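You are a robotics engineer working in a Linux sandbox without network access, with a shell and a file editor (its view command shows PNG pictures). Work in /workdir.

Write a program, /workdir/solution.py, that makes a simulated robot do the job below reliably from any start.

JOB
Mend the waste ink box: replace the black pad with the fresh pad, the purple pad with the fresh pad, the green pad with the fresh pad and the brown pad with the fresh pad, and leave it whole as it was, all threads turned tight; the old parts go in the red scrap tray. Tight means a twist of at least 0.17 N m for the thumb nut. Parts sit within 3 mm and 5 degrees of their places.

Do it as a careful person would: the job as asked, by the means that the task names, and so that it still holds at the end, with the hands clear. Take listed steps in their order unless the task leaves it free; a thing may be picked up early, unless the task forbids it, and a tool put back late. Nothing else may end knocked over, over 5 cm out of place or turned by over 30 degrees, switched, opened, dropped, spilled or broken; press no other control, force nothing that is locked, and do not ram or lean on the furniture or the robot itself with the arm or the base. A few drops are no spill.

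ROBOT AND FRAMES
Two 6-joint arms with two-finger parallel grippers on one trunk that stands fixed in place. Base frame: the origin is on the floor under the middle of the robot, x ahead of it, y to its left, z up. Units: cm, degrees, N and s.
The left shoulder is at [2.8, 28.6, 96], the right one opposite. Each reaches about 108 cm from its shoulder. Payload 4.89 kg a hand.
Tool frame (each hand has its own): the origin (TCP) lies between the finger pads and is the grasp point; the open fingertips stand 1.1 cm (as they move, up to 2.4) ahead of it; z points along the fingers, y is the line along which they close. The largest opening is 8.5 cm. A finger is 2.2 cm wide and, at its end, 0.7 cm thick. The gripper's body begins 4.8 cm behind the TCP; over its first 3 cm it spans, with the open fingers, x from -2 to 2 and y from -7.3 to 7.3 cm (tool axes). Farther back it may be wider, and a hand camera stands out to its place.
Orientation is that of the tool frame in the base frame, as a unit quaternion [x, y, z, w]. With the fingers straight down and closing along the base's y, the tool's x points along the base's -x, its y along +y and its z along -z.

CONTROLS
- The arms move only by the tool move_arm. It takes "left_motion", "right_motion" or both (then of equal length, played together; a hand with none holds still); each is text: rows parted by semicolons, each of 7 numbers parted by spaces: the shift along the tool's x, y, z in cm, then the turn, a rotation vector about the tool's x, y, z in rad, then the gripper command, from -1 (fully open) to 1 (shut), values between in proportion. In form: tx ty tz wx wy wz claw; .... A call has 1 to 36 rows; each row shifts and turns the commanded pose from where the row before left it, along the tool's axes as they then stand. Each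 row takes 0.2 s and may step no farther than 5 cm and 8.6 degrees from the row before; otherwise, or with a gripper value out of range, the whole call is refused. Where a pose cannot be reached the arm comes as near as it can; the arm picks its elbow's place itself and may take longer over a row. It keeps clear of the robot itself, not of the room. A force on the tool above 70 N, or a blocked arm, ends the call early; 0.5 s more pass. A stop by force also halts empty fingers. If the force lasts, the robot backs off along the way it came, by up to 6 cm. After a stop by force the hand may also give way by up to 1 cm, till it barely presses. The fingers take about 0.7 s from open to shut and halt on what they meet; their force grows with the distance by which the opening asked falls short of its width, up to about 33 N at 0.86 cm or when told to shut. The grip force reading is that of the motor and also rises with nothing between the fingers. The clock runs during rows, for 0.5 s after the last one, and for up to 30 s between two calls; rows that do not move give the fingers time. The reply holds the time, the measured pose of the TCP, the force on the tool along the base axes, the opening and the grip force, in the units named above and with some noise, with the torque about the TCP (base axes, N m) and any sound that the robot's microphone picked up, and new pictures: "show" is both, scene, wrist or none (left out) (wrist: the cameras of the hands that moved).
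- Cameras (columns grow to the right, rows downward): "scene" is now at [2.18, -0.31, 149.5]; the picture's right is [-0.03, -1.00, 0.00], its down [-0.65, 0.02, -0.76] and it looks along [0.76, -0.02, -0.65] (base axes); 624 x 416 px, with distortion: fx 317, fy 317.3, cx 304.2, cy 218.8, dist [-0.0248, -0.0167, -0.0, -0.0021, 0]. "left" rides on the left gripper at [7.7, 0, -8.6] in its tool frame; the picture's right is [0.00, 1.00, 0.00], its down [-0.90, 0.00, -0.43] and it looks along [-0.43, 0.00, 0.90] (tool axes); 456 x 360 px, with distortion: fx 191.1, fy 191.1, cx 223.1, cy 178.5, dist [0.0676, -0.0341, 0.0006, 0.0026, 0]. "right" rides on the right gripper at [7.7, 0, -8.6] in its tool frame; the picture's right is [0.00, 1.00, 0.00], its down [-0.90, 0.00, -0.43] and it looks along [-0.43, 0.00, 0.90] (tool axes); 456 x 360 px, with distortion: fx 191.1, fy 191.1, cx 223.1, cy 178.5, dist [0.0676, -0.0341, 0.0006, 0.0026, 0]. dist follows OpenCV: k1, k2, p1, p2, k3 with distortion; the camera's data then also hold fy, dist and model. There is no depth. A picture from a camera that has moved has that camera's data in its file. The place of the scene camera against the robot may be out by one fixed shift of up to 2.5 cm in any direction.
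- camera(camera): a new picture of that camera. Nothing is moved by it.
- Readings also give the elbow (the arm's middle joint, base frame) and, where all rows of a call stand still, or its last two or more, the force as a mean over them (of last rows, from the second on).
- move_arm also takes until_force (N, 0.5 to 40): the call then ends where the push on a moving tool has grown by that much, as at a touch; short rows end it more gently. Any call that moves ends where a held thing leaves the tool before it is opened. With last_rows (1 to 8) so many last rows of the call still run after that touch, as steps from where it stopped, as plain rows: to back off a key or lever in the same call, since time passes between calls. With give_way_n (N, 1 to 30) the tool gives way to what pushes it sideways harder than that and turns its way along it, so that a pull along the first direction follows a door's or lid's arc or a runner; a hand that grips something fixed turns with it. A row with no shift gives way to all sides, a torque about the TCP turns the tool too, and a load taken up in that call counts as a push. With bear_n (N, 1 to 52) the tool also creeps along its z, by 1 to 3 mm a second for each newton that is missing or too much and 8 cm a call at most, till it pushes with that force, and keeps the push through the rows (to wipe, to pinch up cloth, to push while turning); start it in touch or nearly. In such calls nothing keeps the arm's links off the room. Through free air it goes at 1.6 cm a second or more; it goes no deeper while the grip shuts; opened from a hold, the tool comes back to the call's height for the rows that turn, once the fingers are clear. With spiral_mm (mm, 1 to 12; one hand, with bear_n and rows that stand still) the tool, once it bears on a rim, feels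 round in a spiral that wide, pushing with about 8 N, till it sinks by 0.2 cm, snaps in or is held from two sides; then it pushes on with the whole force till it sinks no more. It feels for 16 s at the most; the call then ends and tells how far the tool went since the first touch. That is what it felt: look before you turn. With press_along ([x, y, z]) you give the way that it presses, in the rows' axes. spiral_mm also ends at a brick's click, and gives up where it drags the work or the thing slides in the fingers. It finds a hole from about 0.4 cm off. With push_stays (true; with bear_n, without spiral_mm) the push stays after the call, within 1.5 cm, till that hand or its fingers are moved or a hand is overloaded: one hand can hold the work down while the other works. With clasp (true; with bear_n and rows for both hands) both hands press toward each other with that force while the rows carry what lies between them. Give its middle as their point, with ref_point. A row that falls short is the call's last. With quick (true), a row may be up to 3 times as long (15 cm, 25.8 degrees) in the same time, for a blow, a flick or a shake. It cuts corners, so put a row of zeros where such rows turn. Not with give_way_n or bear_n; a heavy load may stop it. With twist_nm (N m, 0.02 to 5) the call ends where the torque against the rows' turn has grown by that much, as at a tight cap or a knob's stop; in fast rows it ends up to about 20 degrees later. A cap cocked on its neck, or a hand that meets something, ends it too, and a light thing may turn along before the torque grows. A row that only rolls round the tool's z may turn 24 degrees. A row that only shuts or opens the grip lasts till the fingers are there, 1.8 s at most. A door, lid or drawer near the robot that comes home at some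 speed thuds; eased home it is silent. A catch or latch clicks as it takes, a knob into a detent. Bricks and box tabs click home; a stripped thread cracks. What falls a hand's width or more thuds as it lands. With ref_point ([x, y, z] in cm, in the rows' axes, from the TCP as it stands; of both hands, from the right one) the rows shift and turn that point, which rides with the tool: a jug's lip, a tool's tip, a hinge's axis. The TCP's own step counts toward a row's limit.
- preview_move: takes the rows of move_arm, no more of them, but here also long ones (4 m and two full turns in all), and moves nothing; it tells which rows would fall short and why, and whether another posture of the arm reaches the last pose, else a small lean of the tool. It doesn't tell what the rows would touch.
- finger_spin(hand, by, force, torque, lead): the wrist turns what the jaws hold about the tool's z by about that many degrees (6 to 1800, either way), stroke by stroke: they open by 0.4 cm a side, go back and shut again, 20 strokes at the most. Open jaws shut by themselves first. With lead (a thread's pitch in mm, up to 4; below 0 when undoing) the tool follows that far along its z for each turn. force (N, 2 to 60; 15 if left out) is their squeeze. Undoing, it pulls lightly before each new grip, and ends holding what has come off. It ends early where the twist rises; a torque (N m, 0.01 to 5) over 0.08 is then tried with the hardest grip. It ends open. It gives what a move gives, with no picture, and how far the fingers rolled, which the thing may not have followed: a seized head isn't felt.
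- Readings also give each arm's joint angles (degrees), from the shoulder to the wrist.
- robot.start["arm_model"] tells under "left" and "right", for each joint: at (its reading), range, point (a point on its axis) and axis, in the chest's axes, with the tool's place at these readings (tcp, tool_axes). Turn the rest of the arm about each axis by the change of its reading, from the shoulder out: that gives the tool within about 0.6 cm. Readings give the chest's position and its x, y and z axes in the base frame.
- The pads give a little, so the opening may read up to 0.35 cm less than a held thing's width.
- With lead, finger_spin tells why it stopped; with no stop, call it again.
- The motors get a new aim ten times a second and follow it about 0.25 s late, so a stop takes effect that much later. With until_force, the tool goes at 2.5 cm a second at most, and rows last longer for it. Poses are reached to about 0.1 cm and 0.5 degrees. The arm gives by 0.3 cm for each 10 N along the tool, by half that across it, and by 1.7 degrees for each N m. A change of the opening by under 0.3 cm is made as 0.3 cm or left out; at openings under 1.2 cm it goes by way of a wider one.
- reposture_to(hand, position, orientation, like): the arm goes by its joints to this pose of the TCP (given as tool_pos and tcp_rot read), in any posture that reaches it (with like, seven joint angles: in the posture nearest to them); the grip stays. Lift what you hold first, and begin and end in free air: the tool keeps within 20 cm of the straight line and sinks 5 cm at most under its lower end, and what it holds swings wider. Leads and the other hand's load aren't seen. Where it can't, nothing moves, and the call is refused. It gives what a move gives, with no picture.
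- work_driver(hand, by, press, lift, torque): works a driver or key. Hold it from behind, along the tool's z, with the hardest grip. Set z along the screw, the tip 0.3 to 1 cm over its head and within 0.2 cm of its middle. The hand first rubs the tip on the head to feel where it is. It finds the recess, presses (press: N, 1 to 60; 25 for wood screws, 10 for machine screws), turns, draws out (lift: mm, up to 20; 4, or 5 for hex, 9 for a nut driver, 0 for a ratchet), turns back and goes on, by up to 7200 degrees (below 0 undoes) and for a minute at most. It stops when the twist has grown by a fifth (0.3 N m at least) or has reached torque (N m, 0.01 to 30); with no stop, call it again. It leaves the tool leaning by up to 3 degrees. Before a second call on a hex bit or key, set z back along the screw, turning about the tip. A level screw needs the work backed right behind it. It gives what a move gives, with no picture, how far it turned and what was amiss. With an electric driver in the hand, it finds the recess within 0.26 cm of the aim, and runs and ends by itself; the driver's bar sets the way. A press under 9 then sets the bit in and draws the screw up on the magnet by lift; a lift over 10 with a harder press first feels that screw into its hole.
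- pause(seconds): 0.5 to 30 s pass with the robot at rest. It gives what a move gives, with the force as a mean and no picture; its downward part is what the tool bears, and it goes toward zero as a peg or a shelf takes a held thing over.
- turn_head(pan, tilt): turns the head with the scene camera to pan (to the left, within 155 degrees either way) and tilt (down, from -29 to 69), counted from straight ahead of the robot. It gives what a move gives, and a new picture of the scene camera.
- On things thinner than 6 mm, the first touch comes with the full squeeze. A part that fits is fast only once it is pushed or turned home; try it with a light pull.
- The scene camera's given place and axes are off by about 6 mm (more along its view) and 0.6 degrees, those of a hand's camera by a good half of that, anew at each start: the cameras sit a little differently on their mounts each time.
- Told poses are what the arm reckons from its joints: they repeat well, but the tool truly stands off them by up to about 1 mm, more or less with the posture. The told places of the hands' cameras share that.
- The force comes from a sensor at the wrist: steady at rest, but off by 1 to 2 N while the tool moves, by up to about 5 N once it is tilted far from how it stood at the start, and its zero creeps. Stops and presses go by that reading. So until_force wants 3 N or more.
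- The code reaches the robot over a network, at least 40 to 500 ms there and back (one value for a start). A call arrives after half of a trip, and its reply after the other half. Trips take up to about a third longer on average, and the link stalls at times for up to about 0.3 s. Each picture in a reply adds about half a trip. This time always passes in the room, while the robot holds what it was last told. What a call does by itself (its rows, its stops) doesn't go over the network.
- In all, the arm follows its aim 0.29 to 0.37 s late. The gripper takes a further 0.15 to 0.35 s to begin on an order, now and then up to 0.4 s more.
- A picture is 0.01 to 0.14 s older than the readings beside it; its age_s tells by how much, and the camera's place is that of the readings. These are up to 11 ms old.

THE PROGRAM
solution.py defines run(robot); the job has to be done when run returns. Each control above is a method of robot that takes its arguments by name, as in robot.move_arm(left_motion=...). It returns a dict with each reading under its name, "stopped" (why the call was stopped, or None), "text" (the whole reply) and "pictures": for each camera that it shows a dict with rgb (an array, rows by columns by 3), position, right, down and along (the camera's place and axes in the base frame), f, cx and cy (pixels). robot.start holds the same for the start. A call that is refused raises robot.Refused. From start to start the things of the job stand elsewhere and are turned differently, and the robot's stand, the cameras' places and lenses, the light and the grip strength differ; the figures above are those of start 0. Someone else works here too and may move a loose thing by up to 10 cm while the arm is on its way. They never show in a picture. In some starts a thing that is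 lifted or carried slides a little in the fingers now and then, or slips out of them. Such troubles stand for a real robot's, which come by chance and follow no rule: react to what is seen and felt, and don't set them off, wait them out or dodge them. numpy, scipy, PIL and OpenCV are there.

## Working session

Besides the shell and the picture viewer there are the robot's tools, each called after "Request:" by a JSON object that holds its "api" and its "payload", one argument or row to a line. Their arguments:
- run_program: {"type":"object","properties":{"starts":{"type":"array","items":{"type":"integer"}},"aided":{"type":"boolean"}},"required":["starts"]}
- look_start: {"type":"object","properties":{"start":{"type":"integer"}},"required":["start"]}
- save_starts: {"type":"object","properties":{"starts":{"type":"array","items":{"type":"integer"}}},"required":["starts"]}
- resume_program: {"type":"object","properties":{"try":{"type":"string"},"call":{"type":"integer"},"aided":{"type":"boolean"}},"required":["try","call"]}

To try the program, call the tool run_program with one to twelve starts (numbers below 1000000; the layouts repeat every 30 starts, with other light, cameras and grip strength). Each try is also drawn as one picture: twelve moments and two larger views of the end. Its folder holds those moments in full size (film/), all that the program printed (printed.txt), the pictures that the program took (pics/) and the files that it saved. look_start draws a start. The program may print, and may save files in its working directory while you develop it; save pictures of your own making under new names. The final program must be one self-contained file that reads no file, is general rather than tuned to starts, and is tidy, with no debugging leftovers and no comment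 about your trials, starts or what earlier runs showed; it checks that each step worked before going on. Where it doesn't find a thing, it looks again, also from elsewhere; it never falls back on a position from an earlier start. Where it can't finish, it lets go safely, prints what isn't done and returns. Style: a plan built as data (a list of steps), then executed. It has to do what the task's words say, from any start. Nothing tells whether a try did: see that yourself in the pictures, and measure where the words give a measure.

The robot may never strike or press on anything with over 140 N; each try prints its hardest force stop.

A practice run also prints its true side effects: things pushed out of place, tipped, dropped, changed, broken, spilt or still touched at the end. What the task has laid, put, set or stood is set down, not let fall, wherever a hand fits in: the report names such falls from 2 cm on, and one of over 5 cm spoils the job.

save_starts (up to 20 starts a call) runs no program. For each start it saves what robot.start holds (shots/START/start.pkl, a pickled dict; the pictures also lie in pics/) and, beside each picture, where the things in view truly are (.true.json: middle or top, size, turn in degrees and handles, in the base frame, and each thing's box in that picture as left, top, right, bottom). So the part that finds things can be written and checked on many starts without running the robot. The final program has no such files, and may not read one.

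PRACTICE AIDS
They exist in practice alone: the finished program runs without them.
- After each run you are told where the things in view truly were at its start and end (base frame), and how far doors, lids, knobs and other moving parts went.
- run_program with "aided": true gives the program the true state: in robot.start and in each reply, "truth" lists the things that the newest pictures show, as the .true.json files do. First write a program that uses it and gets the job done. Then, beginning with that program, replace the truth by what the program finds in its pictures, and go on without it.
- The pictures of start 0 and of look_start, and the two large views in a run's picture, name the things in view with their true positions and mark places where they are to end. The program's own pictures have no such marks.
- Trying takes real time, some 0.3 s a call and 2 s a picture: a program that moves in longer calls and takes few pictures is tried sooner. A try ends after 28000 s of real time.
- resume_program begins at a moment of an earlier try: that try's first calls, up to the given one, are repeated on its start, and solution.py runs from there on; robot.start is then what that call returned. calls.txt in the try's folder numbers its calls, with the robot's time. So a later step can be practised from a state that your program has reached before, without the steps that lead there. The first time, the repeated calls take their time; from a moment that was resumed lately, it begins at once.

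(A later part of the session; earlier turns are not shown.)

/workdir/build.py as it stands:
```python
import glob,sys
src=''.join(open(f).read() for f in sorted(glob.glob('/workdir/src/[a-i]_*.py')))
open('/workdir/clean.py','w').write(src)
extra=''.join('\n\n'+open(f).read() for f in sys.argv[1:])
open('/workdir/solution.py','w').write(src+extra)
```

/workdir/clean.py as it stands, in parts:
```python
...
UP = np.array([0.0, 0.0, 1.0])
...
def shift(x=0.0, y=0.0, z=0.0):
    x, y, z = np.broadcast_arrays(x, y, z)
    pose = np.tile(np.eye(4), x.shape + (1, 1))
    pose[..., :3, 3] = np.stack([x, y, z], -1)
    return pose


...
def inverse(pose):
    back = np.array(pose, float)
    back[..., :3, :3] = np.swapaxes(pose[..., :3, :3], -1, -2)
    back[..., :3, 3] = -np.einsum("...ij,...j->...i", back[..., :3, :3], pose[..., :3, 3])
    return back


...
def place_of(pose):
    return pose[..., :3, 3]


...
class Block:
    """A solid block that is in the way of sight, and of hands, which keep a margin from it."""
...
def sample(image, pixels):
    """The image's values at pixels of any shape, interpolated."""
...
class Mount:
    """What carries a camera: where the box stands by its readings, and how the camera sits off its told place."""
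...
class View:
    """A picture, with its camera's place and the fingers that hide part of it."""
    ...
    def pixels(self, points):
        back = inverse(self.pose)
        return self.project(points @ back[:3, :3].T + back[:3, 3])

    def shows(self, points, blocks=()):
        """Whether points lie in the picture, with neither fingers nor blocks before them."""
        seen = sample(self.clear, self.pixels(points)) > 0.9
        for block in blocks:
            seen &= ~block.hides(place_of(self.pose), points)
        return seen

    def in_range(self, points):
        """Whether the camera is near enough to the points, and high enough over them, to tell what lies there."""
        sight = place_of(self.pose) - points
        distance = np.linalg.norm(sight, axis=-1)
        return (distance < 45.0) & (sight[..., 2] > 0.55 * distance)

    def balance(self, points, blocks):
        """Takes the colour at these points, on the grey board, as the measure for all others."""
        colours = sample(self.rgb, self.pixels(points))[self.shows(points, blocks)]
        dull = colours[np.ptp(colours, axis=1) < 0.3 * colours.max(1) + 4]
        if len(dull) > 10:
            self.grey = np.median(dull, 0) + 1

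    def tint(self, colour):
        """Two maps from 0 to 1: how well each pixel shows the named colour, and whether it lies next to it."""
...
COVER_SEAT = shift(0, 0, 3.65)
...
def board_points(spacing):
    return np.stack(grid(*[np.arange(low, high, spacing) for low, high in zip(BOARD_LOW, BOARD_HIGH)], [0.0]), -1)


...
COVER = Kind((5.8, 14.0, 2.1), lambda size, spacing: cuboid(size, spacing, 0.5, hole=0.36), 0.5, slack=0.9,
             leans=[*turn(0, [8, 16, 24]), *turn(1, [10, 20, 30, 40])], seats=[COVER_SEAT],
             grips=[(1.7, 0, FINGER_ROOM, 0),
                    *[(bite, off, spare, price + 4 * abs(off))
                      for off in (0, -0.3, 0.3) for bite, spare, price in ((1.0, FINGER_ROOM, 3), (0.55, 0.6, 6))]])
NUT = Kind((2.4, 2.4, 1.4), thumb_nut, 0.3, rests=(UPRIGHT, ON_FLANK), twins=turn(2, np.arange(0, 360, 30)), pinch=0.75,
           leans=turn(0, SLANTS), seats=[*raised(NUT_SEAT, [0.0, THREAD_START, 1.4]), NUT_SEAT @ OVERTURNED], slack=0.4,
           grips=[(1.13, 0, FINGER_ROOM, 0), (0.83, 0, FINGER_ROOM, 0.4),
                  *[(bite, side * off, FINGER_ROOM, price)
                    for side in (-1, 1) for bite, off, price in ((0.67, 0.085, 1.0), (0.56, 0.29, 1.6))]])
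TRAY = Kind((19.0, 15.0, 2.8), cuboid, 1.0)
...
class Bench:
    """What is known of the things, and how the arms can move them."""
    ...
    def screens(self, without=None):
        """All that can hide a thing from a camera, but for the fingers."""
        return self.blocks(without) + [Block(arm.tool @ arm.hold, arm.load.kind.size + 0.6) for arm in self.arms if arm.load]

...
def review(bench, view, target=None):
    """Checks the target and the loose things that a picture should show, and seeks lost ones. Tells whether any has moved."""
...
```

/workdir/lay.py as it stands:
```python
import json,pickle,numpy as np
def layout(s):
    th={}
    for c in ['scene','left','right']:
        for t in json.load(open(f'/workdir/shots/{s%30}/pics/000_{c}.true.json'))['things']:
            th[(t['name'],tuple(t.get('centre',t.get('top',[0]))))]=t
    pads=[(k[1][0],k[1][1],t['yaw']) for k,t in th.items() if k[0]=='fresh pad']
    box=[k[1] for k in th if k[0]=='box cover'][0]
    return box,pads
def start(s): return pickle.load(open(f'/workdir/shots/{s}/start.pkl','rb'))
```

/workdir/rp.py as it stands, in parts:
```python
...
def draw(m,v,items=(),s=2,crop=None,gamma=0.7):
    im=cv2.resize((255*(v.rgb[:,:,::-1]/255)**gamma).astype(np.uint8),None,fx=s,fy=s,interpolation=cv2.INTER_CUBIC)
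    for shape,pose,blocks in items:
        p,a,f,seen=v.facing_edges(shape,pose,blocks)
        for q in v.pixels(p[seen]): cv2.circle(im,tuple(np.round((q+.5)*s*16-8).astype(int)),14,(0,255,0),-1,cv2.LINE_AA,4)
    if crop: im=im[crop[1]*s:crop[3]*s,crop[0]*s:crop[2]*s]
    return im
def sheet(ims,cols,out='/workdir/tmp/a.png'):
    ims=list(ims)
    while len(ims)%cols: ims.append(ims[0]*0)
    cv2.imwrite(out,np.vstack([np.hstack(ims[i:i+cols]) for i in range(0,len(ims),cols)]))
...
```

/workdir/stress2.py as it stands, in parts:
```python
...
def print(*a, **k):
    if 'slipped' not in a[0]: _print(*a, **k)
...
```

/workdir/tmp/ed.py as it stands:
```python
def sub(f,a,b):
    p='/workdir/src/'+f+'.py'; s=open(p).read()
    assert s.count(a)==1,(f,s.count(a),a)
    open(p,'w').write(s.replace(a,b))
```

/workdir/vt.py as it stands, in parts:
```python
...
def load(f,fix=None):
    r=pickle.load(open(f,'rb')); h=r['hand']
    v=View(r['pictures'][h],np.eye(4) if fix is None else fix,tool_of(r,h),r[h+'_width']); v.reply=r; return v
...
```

Request:
{"api": "run_program", "payload": {
  "starts": [83,84,85,86,87,88,89,90,91,92,93,94]
}}

```text
start 83: the program did not end by itself; ended at 126 s after 39 calls; force stops 0; side effects: none; picture: runs/026_start83/film.png
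truly, at the start (base frame, cm): fresh pad middle [91.7, 29.2, 76.5], turned -129.0 degrees; fresh pad middle [78.8, 10.3, 76.5], turned -179.0 degrees; fresh pad middle [85.0, 22.7, 76.5], turned -69.0 degrees; fresh pad middle [83.5, 17.0, 76.5], turned 56.0 degrees; box cover middle [86.7, 2.0, 78.2], turned -90.0 degrees; thumb nut middle [86.7, 2.0, 80.0], turned -90.0 degrees; red scrap tray top [83.2, -19.0, 75.0], turned -90.0 degrees; scrap tray middle [83.2, -19.0, 76.0], turned -90.0 degrees; grey job board middle [83.2, 2.0, 74.7], turned -90.0 degrees; waste ink box middle [86.7, 2.0, 77.6], turned -90.0 degrees
truly, at the end (base frame, cm): fresh pad middle [91.7, 29.2, 76.5], turned -129.0 degrees; fresh pad middle [78.8, 10.3, 76.5], turned -179.0 degrees; fresh pad middle [85.0, 22.7, 76.5], turned -69.0 degrees; fresh pad middle [83.5, 17.0, 76.5], turned 56.0 degrees; box cover middle [86.7, 2.0, 78.2], turned -90.0 degrees; thumb nut middle [86.7, 2.0, 80.0], turned -90.0 degrees; red scrap tray top [83.2, -19.0, 75.0], turned -90.0 degrees; scrap tray middle [83.2, -19.0, 76.0], turned -90.0 degrees; waste ink box middle [86.7, 2.0, 77.6], turned -90.0 degrees; grey job board middle [83.2, 2.0, 74.7], turned -90.0 degrees; waste ink box leaflet middle [101.5, 2.8, 87.2], turned -90.0 degrees; funnel middle [102.5, -21.5, 76.9], turned -70.0 degrees; cyan bottle cap middle [115.9, -27.7, 85.8], turned -92.0 degrees; waste ink beaker middle [102.0, -41.5, 77.8], turned -90.0 degrees; black ink bottle middle [116.5, -21.5, 80.1], turned -100.0 degrees; cyan ink bottle middle [115.9, -27.7, 80.1], turned -92.0 degrees
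truly, parts that move: control panel turns from 0 (shut) to 72 (open) degrees: 57 at the start, 57 to 57 on the way, 57 at the end; start key slides from 0 (shut) to 1 (open) mm: -0 at the start, -0 to -0 on the way, -0 at the end; stop key slides from 0 (shut) to 1 (open) mm: -0 at the start, -0 to -0 on the way, -0 at the end; feed key slides from 0 (shut) to 1 (open) mm: -0 at the start, -0 to -0 on the way, -0 at the end; ink key slides from 0 (shut) to 1 (open) mm: -0 at the start, -0 to -0 on the way, -0 at the end; menu key slides from 0 (shut) to 1 (open) mm: -0 at the start, -0 to -0 on the way, -0 at the end; clean key slides from 0 (shut) to 1 (open) mm: -0 at the start, -0 to -0 on the way, -0 at the end

start 84: the program ran to its end; ended at 693 s after 320 calls; force stops 0; side effects: none; picture: runs/026_start84/film.png
truly, at the start (base frame, cm): fresh pad middle [77.5, 12.2, 76.5], turned 44.0 degrees; fresh pad middle [88.3, 5.7, 76.5], turned -113.0 degrees; fresh pad middle [74.1, 3.0, 76.5], turned -81.0 degrees; fresh pad middle [75.3, 20.7, 76.5], turned -99.0 degrees; box cover middle [86.7, -8.0, 78.2], turned -90.0 degrees; thumb nut middle [86.7, -8.0, 80.0], turned -90.0 degrees; red scrap tray top [83.2, -29.0, 75.0], turned -90.0 degrees; scrap tray middle [83.2, -29.0, 76.0], turned -90.0 degrees; grey job board middle [83.2, -8.0, 74.7], turned -90.0 degrees; waste ink box middle [86.7, -8.0, 77.6], turned -90.0 degrees
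truly, at the end (base frame, cm): fresh pad middle [86.7, -2.7, 76.9], turned 91.0 degrees; fresh pad middle [86.7, -13.3, 76.9], turned -90.0 degrees; fresh pad middle [86.7, -5.9, 76.9], turned -90.0 degrees; fresh pad middle [86.7, -10.2, 76.9], turned -90.0 degrees; box cover middle [86.7, -8.1, 78.2], turned -89.0 degrees; thumb nut middle [86.7, -8.1, 80.0], turned 175.0 degrees; black pad middle [77.1, -27.9, 76.9], turned -180.0 degrees; purple pad middle [80.7, -27.8, 76.9], turned 180.0 degrees; green pad middle [84.2, -27.9, 76.9], turned 180.0 degrees; brown pad middle [89.8, -27.8, 76.9], turned 179.0 degrees; red scrap tray top [83.2, -29.0, 75.0], turned -90.0 degrees
truly, parts that move: control panel turns from 0 (shut) to 72 (open) degrees: 57 at the start, 57 to 57 on the way, 57 at the end; output tray slides from 0 (shut) to 160 (open) mm: 160 at the start, 160 to 160 on the way, 160 at the end; scan key slides from 0 (shut) to 1 (open) mm: -0 at the start, -0 to -0 on the way, -0 at the end
The box is mended.

start 85: the program ran to its end; ended at 710 s after 324 calls; force stops 0; side effects: none; picture: runs/026_start85/film.png
truly, at the start (base frame, cm): fresh pad middle [80.2, 26.0, 76.5], turned 97.0 degrees; fresh pad middle [88.6, 9.5, 76.5], turned -15.0 degrees; fresh pad middle [87.2, 19.0, 76.5], turned 112.0 degrees; fresh pad middle [73.5, 13.7, 76.5], turned -1.0 degrees; box cover middle [86.7, -3.0, 78.2], turned -90.0 degrees; thumb nut middle [86.7, -3.0, 80.0], turned -90.0 degrees; red scrap tray top [83.2, -24.0, 75.0], turned -90.0 degrees; scrap tray middle [83.2, -24.0, 76.0], turned -90.0 degrees; grey job board middle [83.2, -3.0, 74.7], turned -90.0 degrees
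truly, at the end (base frame, cm): fresh pad middle [86.6, -8.3, 76.9], turned 90.0 degrees; fresh pad middle [86.7, -0.8, 76.9], turned -90.0 degrees; fresh pad middle [86.7, -5.2, 76.9], turned 90.0 degrees; fresh pad middle [86.7, 2.3, 76.9], turned 90.0 degrees; box cover middle [86.7, -3.1, 78.2], turned -90.0 degrees; thumb nut middle [86.7, -3.0, 80.0], turned -159.0 degrees; black pad middle [77.1, -22.8, 76.9], turned -180.0 degrees; purple pad middle [80.7, -22.8, 76.9], turned -179.0 degrees; green pad middle [84.2, -22.8, 76.9], turned -180.0 degrees; brown pad middle [87.7, -22.7, 76.9], turned -180.0 degrees; red scrap tray top [83.2, -24.0, 75.0], turned -90.0 degrees
truly, parts that move: control panel turns from 0 (shut) to 72 (open) degrees: 57 at the start, 57 to 57 on the way, 57 at the end; stop key slides from 0 (shut) to 1 (open) mm: -0 at the start, -0 to -0 on the way, -0 at the end; back key slides from 0 (shut) to 1 (open) mm: -0 at the start, -0 to -0 on the way, -0 at the end; minus key slides from 0 (shut) to 1 (open) mm: -0 at the start, -0 to -0 on the way, -0 at the end; output tray slides from 0 (shut) to 160 (open) mm: 160 at the start, 160 to 160 on the way, 160 at the end; start key slides from 0 (shut) to 1 (open) mm: -0 at the start, -0 to -0 on the way, -0 at the end; feed key slides from 0 (shut) to 1 (open) mm: -0 at the start, -0 to -0 on the way, -0 at the end; ink key slides from 0 (shut) to 1 (open) mm: -0 at the start, -0 to -0 on the way, -0 at the end
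The box is mended.

start 86: the program ran to its end; ended at 815 s after 315 calls; force stops 0; side effects: none; picture: runs/026_start86/film.png
truly, at the start (base frame, cm): fresh pad middle [77.2, 14.8, 76.5], turned -56.0 degrees; fresh pad middle [68.2, -16.4, 76.5], turned -129.0 degrees; fresh pad middle [80.3, 4.2, 76.5], turned 92.0 degrees; fresh pad middle [69.8, -5.3, 76.5], turned 4.0 degrees; box cover middle [76.7, -8.0, 78.2], turned -90.0 degrees; thumb nut middle [76.7, -8.0, 80.0], turned -90.0 degrees; red scrap tray top [73.2, -29.0, 75.0], turned -90.0 degrees; scrap tray middle [73.2, -29.0, 76.0], turned -90.0 degrees; funnel middle [92.5, -31.5, 76.9], turned -70.0 degrees; waste ink beaker middle [92.0, -51.5, 77.8], turned -90.0 degrees; spray bottle trigger middle [90.5, 58.6, 96.5], turned to -0.0 degrees (shut 0.0, open 20.0); cyan bottle cap middle [105.9, -37.7, 85.8], turned -92.0 degrees; spray bottle middle [90.5, 55.0, 87.5], turned -90.0 degrees; waste ink box middle [76.7, -8.0, 77.6], turned -90.0 degrees; grey job board middle [73.2, -8.0, 74.7], turned -90.0 degrees; black bottle cap middle [106.5, -31.5, 85.8], turned -100.0 degrees
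truly, at the end (base frame, cm): fresh pad middle [76.7, -5.7, 76.9], turned -90.0 degrees; fresh pad middle [76.6, -10.2, 76.9], turned 91.0 degrees; fresh pad middle [76.6, -2.6, 76.9], turned 90.0 degrees; box cover middle [76.6, -7.9, 78.2], turned -90.0 degrees; thumb nut middle [76.6, -8.0, 80.0], turned -161.0 degrees; black pad middle [66.6, -24.7, 76.9], turned -180.0 degrees; purple pad middle [70.5, -27.6, 76.9], turned -180.0 degrees; green pad middle [74.0, -27.7, 76.9], turned -180.0 degrees; brown pad middle [77.5, -27.6, 76.9], turned 180.0 degrees; red scrap tray top [73.2, -29.0, 75.0], turned -90.0 degrees; scrap tray middle [73.2, -29.0, 76.0], turned -90.0 degrees; spray bottle trigger middle [90.5, 58.6, 96.5], turned to -0.0 degrees (shut 0.0, open 20.0)
truly, parts that move: spray bottle trigger turns from 0 (shut) to 20 (open) degrees: -0 at the start, -0 to -0 on the way, -0 at the end; start key slides from 0 (shut) to 1 (open) mm: -0 at the start, -0 to -0 on the way, -0 at the end; stop key slides from 0 (shut) to 1 (open) mm: -0 at the start, -0 to -0 on the way, -0 at the end; control panel turns from 0 (shut) to 72 (open) degrees: 57 at the start, 57 to 57 on the way, 57 at the end; output tray slides from 0 (shut) to 160 (open) mm: 160 at the start, 160 to 160 on the way, 160 at the end
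The box is mended.

start 87: the program ran to its end; ended at 730 s after 322 calls; force stops 0; side effects: none; picture: runs/026_start87/film.png
truly, at the start (base frame, cm): fresh pad middle [77.4, 29.1, 76.5], turned -167.0 degrees; fresh pad middle [76.6, 13.9, 76.5], turned -65.0 degrees; fresh pad middle [90.1, 19.4, 76.5], turned -97.0 degrees; fresh pad middle [90.8, 13.8, 76.5], turned -69.0 degrees; box cover middle [86.7, 2.0, 78.2], turned -90.0 degrees; thumb nut middle [86.7, 2.0, 80.0], turned -90.0 degrees; red scrap tray top [83.2, -19.0, 75.0], turned -90.0 degrees; scrap tray middle [83.2, -19.0, 76.0], turned -90.0 degrees; grey job board middle [83.2, 2.0, 74.7], turned -90.0 degrees; waste ink beaker middle [102.0, -41.5, 77.8], turned -90.0 degrees; funnel middle [102.5, -21.5, 76.9], turned -70.0 degrees; waste ink box middle [86.7, 2.0, 77.6], turned -90.0 degrees
truly, at the end (base frame, cm): box cover middle [86.7, 2.0, 78.2], turned -90.0 degrees; thumb nut middle [86.7, 1.9, 80.0], turned -152.0 degrees; black pad middle [77.1, -17.8, 76.9], turned 0.0 degrees; purple pad middle [80.6, -17.1, 76.9], turned 1.0 degrees; green pad middle [83.8, -16.3, 76.9], turned -180.0 degrees; brown pad middle [87.5, -17.7, 76.9], turned -180.0 degrees; red scrap tray top [83.2, -19.0, 75.0], turned -90.0 degrees
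truly, parts that move: control panel turns from 0 (shut) to 72 (open) degrees: 57 at the start, 57 to 57 on the way, 57 at the end; output tray slides from 0 (shut) to 160 (open) mm: 160 at the start, 160 to 160 on the way, 160 at the end
The box is mended.

start 88: the program ran to its end; ended at 722 s after 321 calls; force stops 0; side effects: none; picture: runs/026_start88/film.png
truly, at the start (base frame, cm): fresh pad middle [85.4, 24.2, 76.5], turned 176.0 degrees; fresh pad middle [79.0, 10.7, 76.5], turned -76.0 degrees; fresh pad middle [77.6, 2.1, 76.5], turned 176.0 degrees; fresh pad middle [75.2, 21.6, 76.5], turned 92.0 degrees; box cover middle [86.7, 2.0, 78.2], turned -90.0 degrees; thumb nut middle [86.7, 2.0, 80.0], turned -90.0 degrees; red scrap tray top [83.2, -19.0, 75.0], turned -90.0 degrees; scrap tray middle [83.2, -19.0, 76.0], turned -90.0 degrees; grey job board middle [83.2, 2.0, 74.7], turned -90.0 degrees
truly, at the end (base frame, cm): box cover middle [86.7, 2.1, 78.2], turned -90.0 degrees; thumb nut middle [86.7, 2.0, 80.0], turned -154.0 degrees; black pad middle [77.1, -17.6, 76.9], turned 0.0 degrees; purple pad middle [81.2, -17.6, 76.9], turned 1.0 degrees; green pad middle [89.5, -17.6, 76.9], turned -180.0 degrees; brown pad middle [86.1, -17.6, 76.9], turned 180.0 degrees; red scrap tray top [83.2, -19.0, 75.0], turned -90.0 degrees
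truly, parts that move: control panel turns from 0 (shut) to 72 (open) degrees: 57 at the start, 57 to 57 on the way, 57 at the end; output tray slides from 0 (shut) to 160 (open) mm: 160 at the start, 160 to 160 on the way, 160 at the end
The box is mended.

start 89: the program ran to its end; ended at 704 s after 318 calls; force stops 0; side effects: none; picture: runs/026_start89/film.png
truly, at the start (base frame, cm): fresh pad middle [86.5, 23.7, 76.5], turned 24.0 degrees; fresh pad middle [79.9, 19.0, 76.5], turned 148.0 degrees; fresh pad middle [71.9, 12.2, 76.5], turned -167.0 degrees; fresh pad middle [74.3, 24.4, 76.5], turned -13.0 degrees; box cover middle [81.7, 2.0, 78.2], turned -90.0 degrees; thumb nut middle [81.7, 2.0, 80.0], turned -90.0 degrees; red scrap tray top [78.2, -19.0, 75.0], turned -90.0 degrees; scrap tray middle [78.2, -19.0, 76.0], turned -90.0 degrees; waste ink beaker middle [97.0, -41.5, 77.8], turned -90.0 degrees; funnel middle [97.5, -21.5, 76.9], turned -70.0 degrees; cyan bottle cap middle [110.9, -27.7, 85.8], turned -92.0 degrees; magenta bottle cap middle [111.5, -33.9, 85.8], turned -84.0 degrees; yellow bottle cap middle [110.9, -40.1, 85.8], turned -76.0 degrees; printer plug middle [100.0, -55.3, 77.8], turned -90.0 degrees; black bottle cap middle [111.5, -21.5, 85.8], turned -100.0 degrees; waste ink box middle [81.7, 2.0, 77.6], turned -90.0 degrees
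truly, at the end (base frame, cm): box cover middle [81.7, 2.0, 78.2], turned -91.0 degrees; thumb nut middle [81.7, 2.0, 80.0], turned -157.0 degrees; black pad middle [75.5, -15.0, 76.9], turned -90.0 degrees; purple pad middle [74.7, -18.4, 76.9], turned -90.0 degrees; green pad middle [74.8, -21.9, 76.9], turned -90.0 degrees; brown pad middle [80.2, -17.7, 76.9], turned 0.0 degrees; red scrap tray top [78.2, -19.0, 75.0], turned -90.0 degrees
truly, parts that move: mouse button slides from 0 (shut) to 1 (open) mm: -0 at the start, -0 to -0 on the way, -0 at the end; tab key slides from 0 (shut) to 2 (open) mm: -0 at the start, -0 to -0 on the way, -0 at the end; control panel turns from 0 (shut) to 72 (open) degrees: 57 at the start, 57 to 57 on the way, 57 at the end; output tray slides from 0 (shut) to 160 (open) mm: 160 at the start, 160 to 160 on the way, 160 at the end
The box is mended.

start 90: the program ran to its end; ended at 724 s after 320 calls; force stops 0; side effects: none; picture: runs/026_start90/film.png
truly, at the start (base frame, cm): fresh pad middle [84.0, 24.5, 76.5], turned -76.0 degrees; fresh pad middle [79.8, 9.5, 76.5], turned -15.0 degrees; fresh pad middle [81.5, 18.0, 76.5], turned 90.0 degrees; fresh pad middle [78.9, 1.5, 76.5], turned 2.0 degrees; box cover middle [86.7, -3.0, 78.2], turned -90.0 degrees; thumb nut middle [86.7, -3.0, 80.0], turned -90.0 degrees; red scrap tray top [83.2, -24.0, 75.0], turned -90.0 degrees
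truly, at the end (base frame, cm): box cover middle [86.8, -3.1, 78.2], turned -90.0 degrees; thumb nut middle [86.7, -3.0, 80.0], turned -162.0 degrees; black pad middle [77.0, -22.7, 76.9], turned -180.0 degrees; purple pad middle [80.6, -22.7, 76.9], turned -180.0 degrees; green pad middle [84.1, -22.6, 76.9], turned -180.0 degrees; brown pad middle [87.6, -22.7, 76.9], turned 180.0 degrees; red scrap tray top [83.2, -24.0, 75.0], turned -90.0 degrees
truly, parts that move: control panel turns from 0 (shut) to 72 (open) degrees: 57 at the start, 57 to 57 on the way, 57 at the end; output tray slides from 0 (shut) to 160 (open) mm: 160 at the start, 160 to 160 on the way, 160 at the end; start key slides from 0 (shut) to 1 (open) mm: -0 at the start, -0 to -0 on the way, -0 at the end
The box is mended.

start 91: the program ran to its end; ended at 839 s after 319 calls; force stops 0; side effects: none; picture: runs/026_start91/film.png
truly, at the start (base frame, cm): fresh pad middle [74.1, 8.6, 76.5], turned -159.0 degrees; fresh pad middle [76.9, -0.3, 76.5], turned 63.0 degrees; fresh pad middle [83.9, -0.6, 76.5], turned 67.0 degrees; fresh pad middle [70.4, -16.1, 76.5], turned 65.0 degrees; box cover middle [81.7, -13.0, 78.2], turned -90.0 degrees; thumb nut middle [81.7, -13.0, 80.0], turned -90.0 degrees; red scrap tray top [78.2, -34.0, 75.0], turned -90.0 degrees; scrap tray middle [78.2, -34.0, 76.0], turned -90.0 degrees; grey job board middle [78.2, -13.0, 74.7], turned -90.0 degrees; waste ink box middle [81.7, -13.0, 77.6], turned -90.0 degrees; funnel middle [97.5, -36.5, 76.9], turned -70.0 degrees; waste ink box leaflet middle [96.5, -12.2, 87.2], turned -90.0 degrees
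truly, at the end (base frame, cm): fresh pad middle [81.7, -18.3, 76.9], turned 90.0 degrees; fresh pad middle [81.8, -7.6, 76.9], turned 90.0 degrees; box cover middle [81.7, -13.0, 78.2], turned -90.0 degrees; thumb nut middle [81.7, -13.0, 80.0], turned 174.0 degrees; black pad middle [72.0, -32.6, 76.9], turned 179.0 degrees; purple pad middle [75.6, -32.7, 76.9], turned 179.0 degrees; green pad middle [84.5, -32.9, 76.9], turned 179.0 degrees; brown pad middle [81.1, -32.8, 76.9], turned 179.0 degrees; red scrap tray top [78.2, -34.0, 75.0], turned -90.0 degrees; scrap tray middle [78.2, -34.0, 76.0], turned -90.0 degrees
truly, parts that move: start key slides from 0 (shut) to 1 (open) mm: -0 at the start, -0 to -0 on the way, -0 at the end; stop key slides from 0 (shut) to 1 (open) mm: -0 at the start, -0 to -0 on the way, -0 at the end; control panel turns from 0 (shut) to 72 (open) degrees: 57 at the start, 57 to 57 on the way, 57 at the end; output tray slides from 0 (shut) to 160 (open) mm: 160 at the start, 160 to 160 on the way, 160 at the end
The box is mended.

start 92: the program ran to its end; ended at 858 s after 343 calls; force stops 0; side effects: none; picture: runs/026_start92/film.png
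truly, at the start (base frame, cm): fresh pad middle [89.7, 29.3, 76.5], turned -23.0 degrees; fresh pad middle [77.6, 26.5, 76.5], turned 84.0 degrees; fresh pad middle [77.6, 4.7, 76.5], turned -168.0 degrees; fresh pad middle [90.8, 15.9, 76.5], turned 89.0 degrees; box cover middle [86.7, 2.0, 78.2], turned -90.0 degrees; thumb nut middle [86.7, 2.0, 80.0], turned -90.0 degrees; red scrap tray top [83.2, -19.0, 75.0], turned -90.0 degrees; scrap tray middle [83.2, -19.0, 76.0], turned -90.0 degrees; grey job board middle [83.2, 2.0, 74.7], turned -90.0 degrees; waste ink box middle [86.7, 2.0, 77.6], turned -90.0 degrees
truly, at the end (base frame, cm): box cover middle [86.7, 2.0, 78.2], turned -90.0 degrees; thumb nut middle [86.7, 2.0, 80.0], turned -154.0 degrees; black pad middle [77.2, -17.7, 76.9], turned 1.0 degrees; purple pad middle [81.3, -17.7, 76.9], turned 1.0 degrees; green pad middle [89.6, -17.6, 76.9], turned -179.0 degrees; brown pad middle [86.2, -17.8, 76.9], turned -179.0 degrees; red scrap tray top [83.2, -19.0, 75.0], turned -90.0 degrees
truly, parts that move: control panel turns from 0 (shut) to 72 (open) degrees: 57 at the start, 57 to 57 on the way, 57 at the end; output tray slides from 0 (shut) to 160 (open) mm: 160 at the start, 160 to 160 on the way, 160 at the end
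While trying to take the cover off: the cover slipped out of the fingers
The box is mended.

start 93: the program ran to its end; ended at 705 s after 315 calls; force stops 0; side effects: none; picture: runs/026_start93/film.png
truly, at the start (base frame, cm): fresh pad middle [84.6, 19.3, 76.5], turned 13.0 degrees; fresh pad middle [80.3, 11.3, 76.5], turned -38.0 degrees; fresh pad middle [70.3, 18.3, 76.5], turned -68.0 degrees; fresh pad middle [74.2, -12.6, 76.5], turned 14.0 degrees; box cover middle [81.7, -8.0, 78.2], turned -90.0 degrees; thumb nut middle [81.7, -8.0, 80.0], turned -90.0 degrees; red scrap tray top [78.2, -29.0, 75.0], turned -90.0 degrees; scrap tray middle [78.2, -29.0, 76.0], turned -90.0 degrees; grey job board middle [78.2, -8.0, 74.7], turned -90.0 degrees; waste ink box middle [81.7, -8.0, 77.6], turned -90.0 degrees; funnel middle [97.5, -31.5, 76.9], turned -70.0 degrees; waste ink box leaflet middle [96.5, -7.2, 87.2], turned -90.0 degrees
truly, at the end (base frame, cm): fresh pad middle [81.6, -13.3, 76.9], turned -90.0 degrees; fresh pad middle [81.7, -10.2, 76.9], turned 90.0 degrees; fresh pad middle [81.6, -5.8, 76.9], turned -90.0 degrees; fresh pad middle [81.7, -2.6, 76.9], turned 90.0 degrees; box cover middle [81.6, -7.9, 78.2], turned -90.0 degrees; thumb nut middle [81.7, -8.0, 80.0], turned 161.0 degrees; black pad middle [72.1, -27.7, 76.9], turned -179.0 degrees; purple pad middle [75.7, -27.6, 76.9], turned -179.0 degrees; green pad middle [79.2, -27.6, 76.9], turned -180.0 degrees; brown pad middle [82.5, -27.5, 76.9], turned -180.0 degrees; red scrap tray top [78.2, -29.0, 75.0], turned -90.0 degrees; scrap tray middle [78.2, -29.0, 76.0], turned -90.0 degrees
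truly, parts that move: control panel turns from 0 (shut) to 72 (open) degrees: 57 at the start, 57 to 57 on the way, 57 at the end; output tray slides from 0 (shut) to 160 (open) mm: 160 at the start, 160 to 160 on the way, 160 at the end
The box is mended.

start 94: the program ran to its end; ended at 690 s after 321 calls; force stops 0; side effects: none; picture: runs/026_start94/film.png
truly, at the start (base frame, cm): fresh pad middle [65.1, 13.5, 76.5], turned -127.0 degrees; fresh pad middle [65.7, -7.8, 76.5], turned -120.0 degrees; fresh pad middle [72.4, 9.6, 76.5], turned 17.0 degrees; fresh pad middle [77.6, 1.4, 76.5], turned 164.0 degrees; box cover middle [76.7, -13.0, 78.2], turned -90.0 degrees; thumb nut middle [76.7, -13.0, 80.0], turned -90.0 degrees; red scrap tray top [73.2, -34.0, 75.0], turned -90.0 degrees; scrap tray middle [73.2, -34.0, 76.0], turned -90.0 degrees; grey job board middle [73.2, -13.0, 74.7], turned -90.0 degrees; waste ink box middle [76.7, -13.0, 77.6], turned -90.0 degrees; waste ink box leaflet middle [91.5, -12.2, 87.2], turned -90.0 degrees; funnel middle [92.5, -36.5, 76.9], turned -70.0 degrees
truly, at the end (base frame, cm): fresh pad middle [76.7, -10.8, 76.9], turned -90.0 degrees; fresh pad middle [76.6, -18.2, 76.9], turned -90.0 degrees; fresh pad middle [76.7, -7.7, 76.9], turned 89.0 degrees; fresh pad middle [76.6, -15.1, 76.9], turned -91.0 degrees; box cover middle [76.6, -13.0, 78.2], turned -91.0 degrees; thumb nut middle [76.7, -13.0, 80.0], turned 176.0 degrees; black pad middle [66.9, -32.7, 76.9], turned 180.0 degrees; purple pad middle [70.5, -32.7, 76.9], turned 180.0 degrees; green pad middle [74.1, -32.8, 76.9], turned 180.0 degrees; brown pad middle [77.5, -32.9, 76.9], turned 179.0 degrees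; red scrap tray top [73.2, -34.0, 75.0], turned -90.0 degrees; scrap tray middle [73.2, -34.0, 76.0], turned -90.0 degrees; spray bottle trigger middle [90.5, 53.6, 96.5], turned to -0.0 degrees (shut 0.0, open 20.0)
truly, parts that move: spray bottle trigger turns from 0 (shut) to 20 (open) degrees: -0 at the start, -0 to -0 on the way, -0 at the end; control panel turns from 0 (shut) to 72 (open) degrees: 57 at the start, 57 to 57 on the way, 57 at the end; stop key slides from 0 (shut) to 1 (open) mm: -0 at the start, -0 to -0 on the way, -0 at the end; output tray slides from 0 (shut) to 160 (open) mm: 160 at the start, 160 to 160 on the way, 160 at the end; start key slides from 0 (shut) to 1 (open) mm: -0 at the start, -0 to -0 on the way, -0 at the end; feed key slides from 0 (shut) to 1 (open) mm: -0 at the start, -0 to -0 on the way, -0 at the end; ink key slides from 0 (shut) to 1 (open) mm: -0 at the start, -0 to -0 on the way, -0 at the end; menu key slides from 0 (shut) to 1 (open) mm: -0 at the start, -0 to -0 on the way, -0 at the end
The box is mended.
```

```bash
cd /workdir; ls -la --time-style=full-iso runs/026_start83 runs/026_start84 | head -40; cat runs/026_start83/printed.txt; tail -14 runs/026_start83/calls.txt | cut -c1-400; ls --time-style=full-iso -l runs/026_start83/pics | tail -6
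```

```text
runs/026_start83:
total 1512
drwxr-xr-x   4 agent agent    4096 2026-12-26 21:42:49.943119857 +0000 .
drwxr-xr-x 131 agent agent    4096 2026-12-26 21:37:04.619105292 +0000 ..
-rw-r--r--   1 agent agent     730 1970-01-01 00:00:00.000000000 +0000 calls.txt
drwxr-xr-x   2 agent agent    4096 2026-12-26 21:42:49.935119857 +0000 film
-rw-r--r--   1 agent agent 1432126 1970-01-01 00:00:00.000000000 +0000 film.png
drwxr-xr-x   2 agent agent    4096 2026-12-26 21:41:26.426897353 +0000 pics
-rw-r--r--   1 agent agent       0 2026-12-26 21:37:04.211105275 +0000 printed.txt
-rw-r--r--   1 agent agent   92609 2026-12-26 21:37:03.578052689 +0000 solution.py

runs/026_start84:
total 1432
drwxr-xr-x   4 agent agent    4096 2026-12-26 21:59:40.539162482 +0000 .
drwxr-xr-x 131 agent agent    4096 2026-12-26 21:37:04.619105292 +0000 ..
-rw-r--r--   1 agent agent    6572 1970-01-01 00:00:00.000000000 +0000 calls.txt
drwxr-xr-x   2 agent agent    4096 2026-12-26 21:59:40.511162481 +0000 film
-rw-r--r--   1 agent agent 1342056 1970-01-01 00:00:00.000000000 +0000 film.png
drwxr-xr-x   2 agent agent    4096 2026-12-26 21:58:55.807304348 +0000 pics
-rw-r--r--   1 agent agent      19 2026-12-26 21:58:59.203160739 +0000 printed.txt
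-rw-r--r--   1 agent agent   92609 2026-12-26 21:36:18.378420800 +0000 solution.py
26 54.1 s move_arm
27 55.1 s move_arm
28 58.7 s move_arm
29 59.7 s move_arm
30 89.8 s move_arm
31 90.8 s move_arm
32 98.6 s move_arm
33 99.6 s move_arm
34 106.8 s move_arm
35 107.8 s move_arm
36 116.4 s move_arm
37 117.4 s move_arm
38 124.7 s move_arm
39 125.7 s move_arm
-rw-r--r-- 1 agent agent    273 1970-01-01 00:00:00.000000000 +0000 047_right.json
-rw-r--r-- 1 agent agent 244148 1970-01-01 00:00:00.000000000 +0000 047_right.png
-rw-r--r-- 1 agent agent    274 1970-01-01 00:00:00.000000000 +0000 050_right.json
-rw-r--r-- 1 agent agent 231755 1970-01-01 00:00:00.000000000 +0000 050_right.png
-rw-r--r-- 1 agent agent    273 1970-01-01 00:00:00.000000000 +0000 053_right.json
-rw-r--r-- 1 agent agent 243081 1970-01-01 00:00:00.000000000 +0000 053_right.png
```

View /workdir/runs/026_start83/film.png

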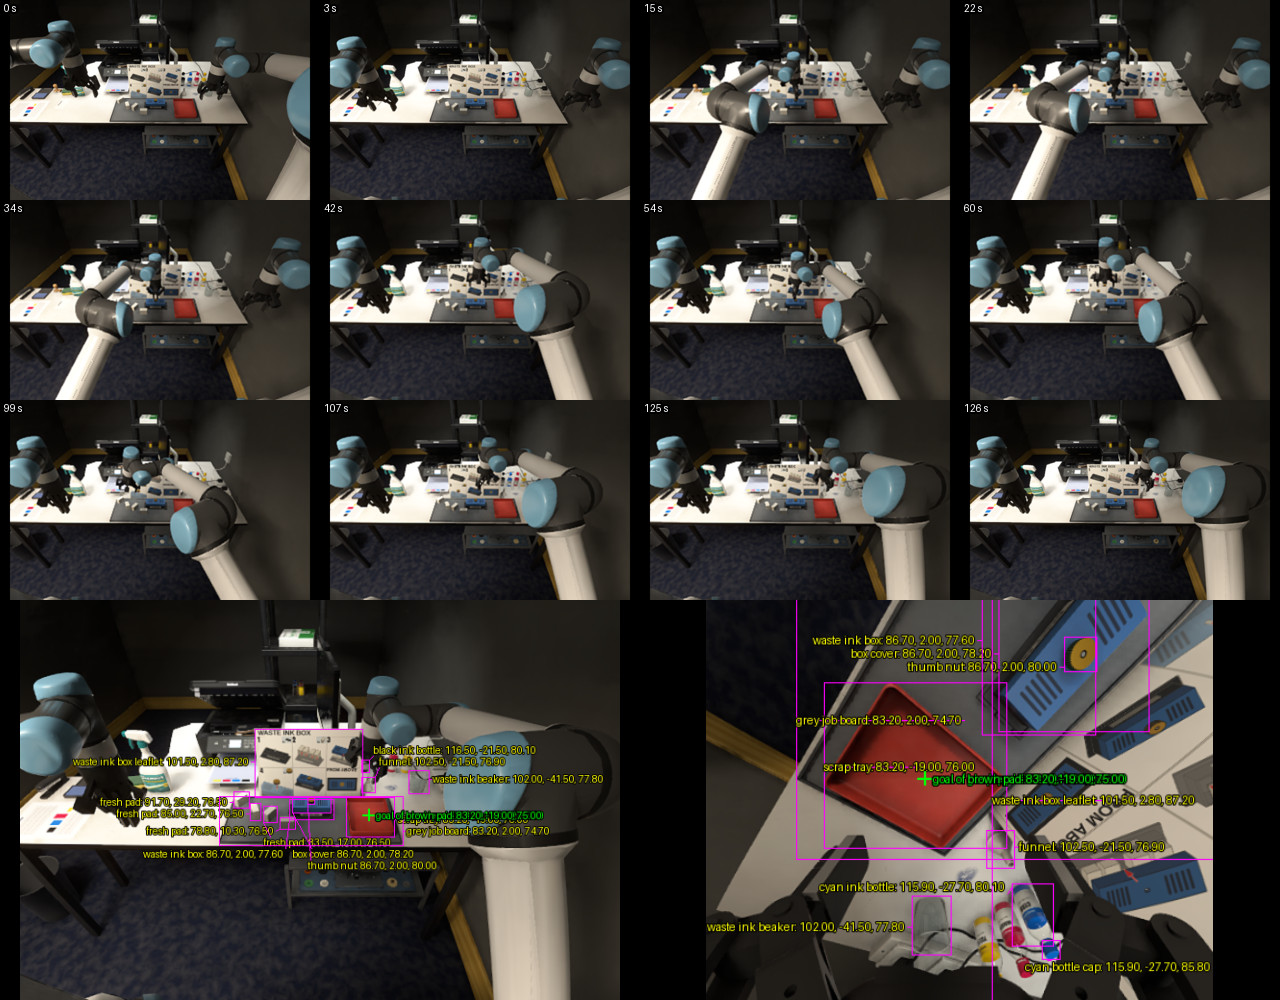

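```bash
cd /workdir; export OMP_NUM_THREADS=1 OPENBLAS_NUM_THREADS=1; ls runs/026_start83/pics | grep png | tr '\n' ' '; cat runs/026_start83/pics/053_right.json; cat > ev20.py <<'E'
import glob,json,sys,time,cv2,numpy as np
from clean import *
M=Mount(); M.frame=shift(86.7,2.0,74.6); views=[]
for f in sorted(glob.glob('runs/026_start83/pics/*_right.png'))[-6:]:
    p=json.load(open(f[:-3]+'json')); p['rgb']=cv2.imread(f)[:,:,::-1]
    cam=shift(*p['position']); cam[:3,:3]=np.stack([p['right'],p['down'],p['along']],1)
    c=shift(7.7,0,-8.6); c[:3,:3]=np.array([[0,1,0],[-.9,0,-.43],[-.43,0,.9]]).T
    v=View(p,M,inverse(M.frame)@cam@inverse(c)); v.balance(board_points(1.5),[Block(COVER_SEAT,COVER.size)]); views.append(v)
B=Bench([])
for v in views:
    t0=time.time(); review(B,v); print('%.0fs'%(time.time()-t0),[(t.lost,t.sought,round(float(t.merit),2),None if t.pose is None else place_of(t.pose).round(1).tolist()) for t in B.fresh])
points = np.concatenate([board_points(0.7) + UP * height for height in np.arange(0.7, 7.5, 0.7)])
for thing in B.fresh:
    seen = np.array([view.shows(points, B.screens(thing)) & view.in_range(points) for view in views])
    shown = np.array([sample(view.tint(thing.colour)[1], view.pixels(points)) for view in views])
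    votes = (shown * seen).sum(0) / (seen.sum(0) + 0.5); print(len(points),(votes>0.7).sum(),'GB %.1f'%((votes>0.7).sum()**2*8*7/1e9))
import rp
rp.sheet([rp.draw(sys.modules['clean'],v,[(t.kind.fine,t.pose,B.screens(t)) for t in B.fresh if t.pose is not None],s=1) for v in views],3)
E
python3 ev20.py
```

```text
000_left.png 000_right.png 000_scene.png 003_scene.png 005_left.png 008_left.png 010_left.png 013_left.png 016_left.png 027_right.png 029_right.png 032_right.png 035_right.png 037_right.png 041_right.png 044_right.png 047_right.png 050_right.png 053_right.png {"position": [75.75, -9.77, 103.99], "right": [0.7547, 0.6417, 0.1369], "down": [0.5225, -0.7139, 0.4662], "along": [0.397, -0.2803, -0.874], "f": 191.1, "cx": 223.1, "cy": 178.5, "fy": 191.1, "dist": [0.0676, -0.0341, 0.0006, 0.0026, 0], "model": "radial", "age_s": 0.017}24s [(False, np.False_, 0.88, [-8.4, 7.7, 1.9]), (False, np.False_, 0.83, [-2.1, 20.3, 1.9]), (False, np.False_, 0.78, [-3.6, 14.5, 1.9]), (True, False, 0.0, None)]
5s [(False, np.False_, 0.88, [-8.4, 7.7, 1.9]), (False, np.False_, 0.83, [-2.1, 20.3, 1.9]), (False, np.False_, 0.78, [-3.6, 14.5, 1.9]), (True, False, 0.0, None)]
5s [(False, np.False_, 0.88, [-8.4, 7.7, 1.9]), (False, np.False_, 0.83, [-2.1, 20.3, 1.9]), (False, np.False_, 0.78, [-3.6, 14.5, 1.9]), (True, False, 0.0, None)]
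5s [(False, np.False_, 0.88, [-8.4, 7.7, 1.9]), (False, np.False_, 0.83, [-2.1, 20.3, 1.9]), (False, np.False_, 0.78, [-3.6, 14.5, 1.9]), (True, False, 0.0, None)]
5s [(False, np.False_, 0.88, [-8.4, 7.7, 1.9]), (False, np.False_, 0.83, [-2.1, 20.3, 1.9]), (False, np.False_, 0.78, [-3.6, 14.5, 1.9]), (False, np.True_, 0.51, [4.4, 27.3, 1.9])]
4s [(False, np.False_, 0.88, [-8.4, 7.7, 1.9]), (False, np.False_, 0.83, [-2.1, 20.3, 1.9]), (False, np.False_, 0.78, [-3.6, 14.5, 1.9]), (False, np.True_, 0.51, [4.4, 27.3, 1.9])]
30800 11809 GB 7.8
30800 11827 GB 7.8
30800 11796 GB 7.8
30800 11887 GB 7.9
```

View /workdir/tmp/a.png

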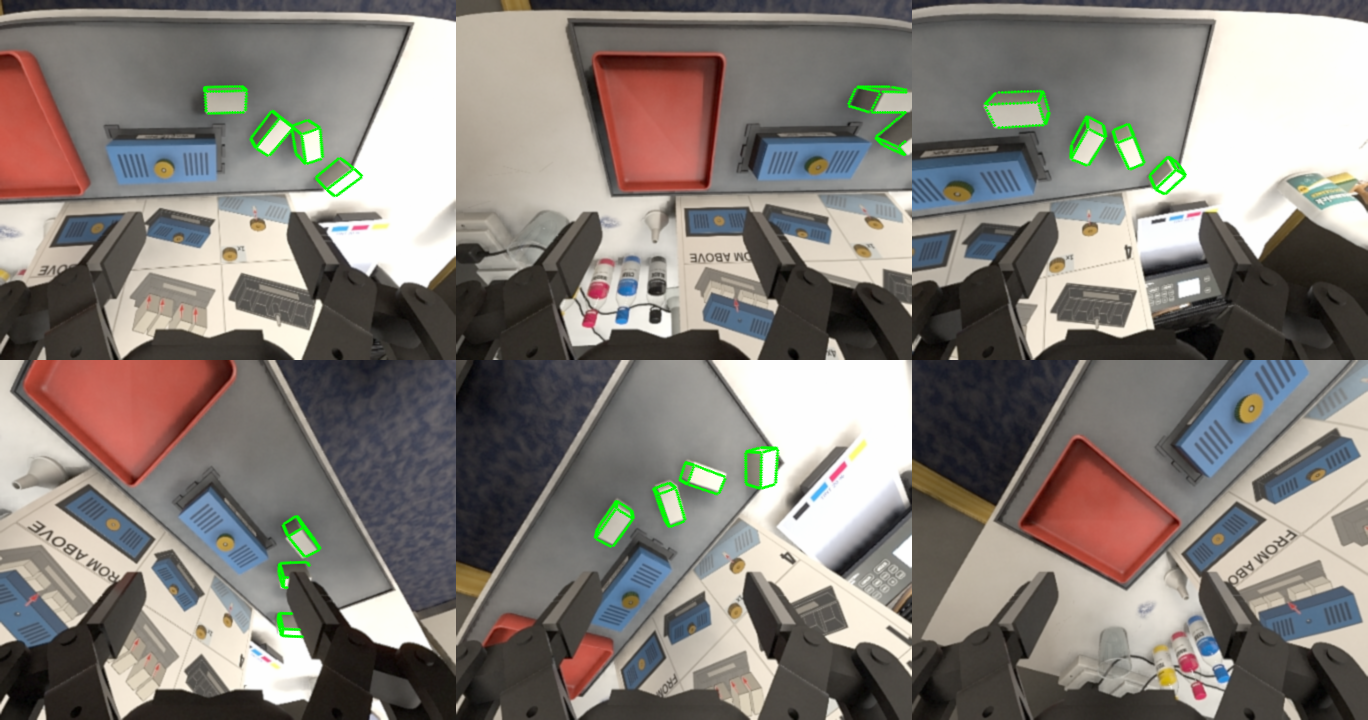

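```bash
cd /workdir; export OMP_NUM_THREADS=1 OPENBLAS_NUM_THREADS=1; cat tmp/ed.py - > tmp/e55.py <<'E'
sub('g_watch','''    near = np.linalg.norm(points[:, None] - points, axis=-1) < thing.kind.size.max() * 0.7
''','''    centres = points[::len(points) // 200 + 1]
    near = np.linalg.norm(centres[:, None] - points, axis=-1) < thing.kind.size.max() * 0.7
''')
sub('h_job','''            if thing.kind is not TRAY and (doubtful or''','''            if thing.kind in (COVER, NUT) and (doubtful or''')
sub('h_job','''"""Looks closely, from three sides, at how a thing lies that is aslant or hard to make out."""''','''"""Looks closely, from three sides, at how the cover or the nut lies if it is aslant or hard to make out."""''')
E
python3 tmp/e55.py; python3 build.py; cat > mem.py <<'E'
import sys,resource,runpy
sys.argv=sys.argv[1:]
runpy.run_path(sys.argv[0],run_name='__main__')
print('peak MB',resource.getrusage(resource.RUSAGE_SELF).ru_maxrss//1024)
E
python3 mem.py mock.py "[2,16]" 3 | cut -c1-120; python3 mem.py mock2.py "range(8)" 2 | cut -c1-120;  python3 mem.py mock3.py "range(8)" 2| cut -c1-120; python3 mem.py ev20.py | tail -1; free -m; cat /sys/fs/cgroup/memory.max
```

```text
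2 [87  2] 9s cpu 383s sim L:yel(-7,-9)0 L:blu(-11,14)7 L:bla(-10,-20)14 L:whi(0,-5)14 L:pur(-6,-20)14 L:whi(0,2)7 R:gre(
16 [ 87 -13] 9s cpu 399s sim R:yel(-7,-9)0 R:blu(-12,-5)0 R:bla(-10,-20)0 R:whi(0,-5)0 R:pur(-6,-20)0 R*whi(-10,8)45 R:w
peak MB 325
0 [87 -3] stud [0. 0.] 3s cpu R:yel(-10,-2)35 R*yel(-10,4)0 L:yel(-12,2)45 R:yel(0,0)0
1 [ 82 -13] inv [-3. 23.] 1s cpu R:yel(-10,12)35 L:yel(-10,6)55 R:yel(0,0)0
2 [87  2] stud [0. 0.] 1s cpu L:yel(-12,-0)35 R:yel(-12,4)45 L:yel(0,0)0
3 [82 -8] inv [-7. 21.] 1s cpu R:yel(-12,12)35 R:yel(-12,4)55 R:yel(0,0)0
4 [ 77 -13] lean [-8. 28.] 1s cpu R:yel(-10,14)0 R:yel(0,0)0
5 [87 -3] flank [-9. 19.] 2s cpu R*yel(-10,6)7 R:yel(-12,4)45 R:yel(0,0)0
6 [87 -3] flank [ 3. 26.] 0s cpu R:yel(-10,14)45 R:yel(0,0)0
7 [77  2] stud [0. 0.] 2s cpu L:yel(-12,-0)35 L:yel(-12,-0)45 L:yel(0,0)0
peak MB 260
0 [87 -3] inv [-8.  5.] 3s cpu R:blu(-10,2)45 L:blu(-10,2)45 R:blu(0,0)7 True
1 [ 82 -13] edge [-8.  3.] 3s cpu R:blu(-10,2)45 R:blu(-10,2)45 R:blu(0,0)0 True
2 [87  2] inv [-9. 11.] 3s cpu L:blu(-10,12)45 L:blu(-10,6)45 L:blu(0,0)7 True
3 [82 -8] edge [-10.  -7.] 3s cpu R:blu(-10,-2)45 R:blu(-10,-2)45 R:blu(0,0)0 True
4 [ 77 -13] box52 [-5.  4.] 2s cpu R:blu(-10,2)0 R:blu(0,0)0 True
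5 [87 -3] box25 [-6.  6.] 2s cpu R:blu(-10,4)7 R:blu(0,0)7 True
6 [87 -3] box32 [-6.  8.] 2s cpu R:blu(-10,4)0 R:blu(0,0)7 True
7 [77  2] inv [-9. 13.] 3s cpu L:blu(-10,12)45 L:blu(-10,6)45 L:blu(0,0)0 True
peak MB 178
peak MB 380
               total        used        free      shared  buff/cache   available
Mem:            3984         355        3481          13         378        3629
Swap:              0           0           0cat: /sys/fs/cgroup/memory.max: No such file or directory
```

```bash
cd /workdir; export OMP_NUM_THREADS=1 OPENBLAS_NUM_THREADS=1; cat > mem2.py <<'E'
import sys,tracemalloc,resource,collections,runpy,clean
print('base MB',resource.getrusage(resource.RUSAGE_SELF).ru_maxrss//1024)
tracemalloc.start(); peaks=collections.defaultdict(int)
def wrap(owner,name):
    f=getattr(owner,name)
    def g(*a,**k):
        now=tracemalloc.get_traced_memory()[0]; tracemalloc.reset_peak()
        r=f(*a,**k); peaks[name]=max(peaks[name],(tracemalloc.get_traced_memory()[1]-now)>>20); return r
    setattr(owner,name,g)
for n in ('resting_poses','sightings','tray_sighting','box_guesses','route','likeliest_spot','free_sighting','wedged_in','reach_price'): wrap(clean,n)
for n in ('free_places','crowding'): wrap(clean.Bench,n)
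sys.argv=sys.argv[1:]
runpy.run_path(sys.argv[0],run_name='__main__')
print(dict(peaks),'now',tracemalloc.get_traced_memory()[0]>>20)
E
python3 mem2.py ev20.py | sed -n '1p;$p'; python3 mem2.py mock.py "[2,16]" | cut -c1-200
```

```text
base MB 90
{'tray_sighting': 216, 'resting_poses': 108, 'sightings': 43, 'wedged_in': 12} now 0
base MB 90
2 [87  2] 9s cpu 394s sim L:yel(-7,-9)0 L:blu(-6,15)7 L:bla(-10,-20)14 L:whi(0,5)0 L:pur(-6,-20)14 L:whi(0,2)7 R:gre(3,-20)7 L:whi(0,-2)7 R:bro(-1,-20)7 L*whi(-10,-2)0 L:whi(0,-5)14 L:blu(0,0)7 L:yel(
16 [ 87 -13] 9s cpu 360s sim R:yel(-7,-9)0 R:blu(-11,1)0 R:bla(-10,-20)0 R:whi(0,5)0 R:pur(-6,-20)0 R:whi(0,2)0 R:gre(-3,-20)0 R:whi(0,-2)21 R:bro(1,-20)0 L*whi(-10,14)0 R:whi(0,-5)0 R:blu(0,0)0 R:yel
{'route': 4, 'free_places': 228, 'reach_price': 9, 'crowding': 54} now 0
```

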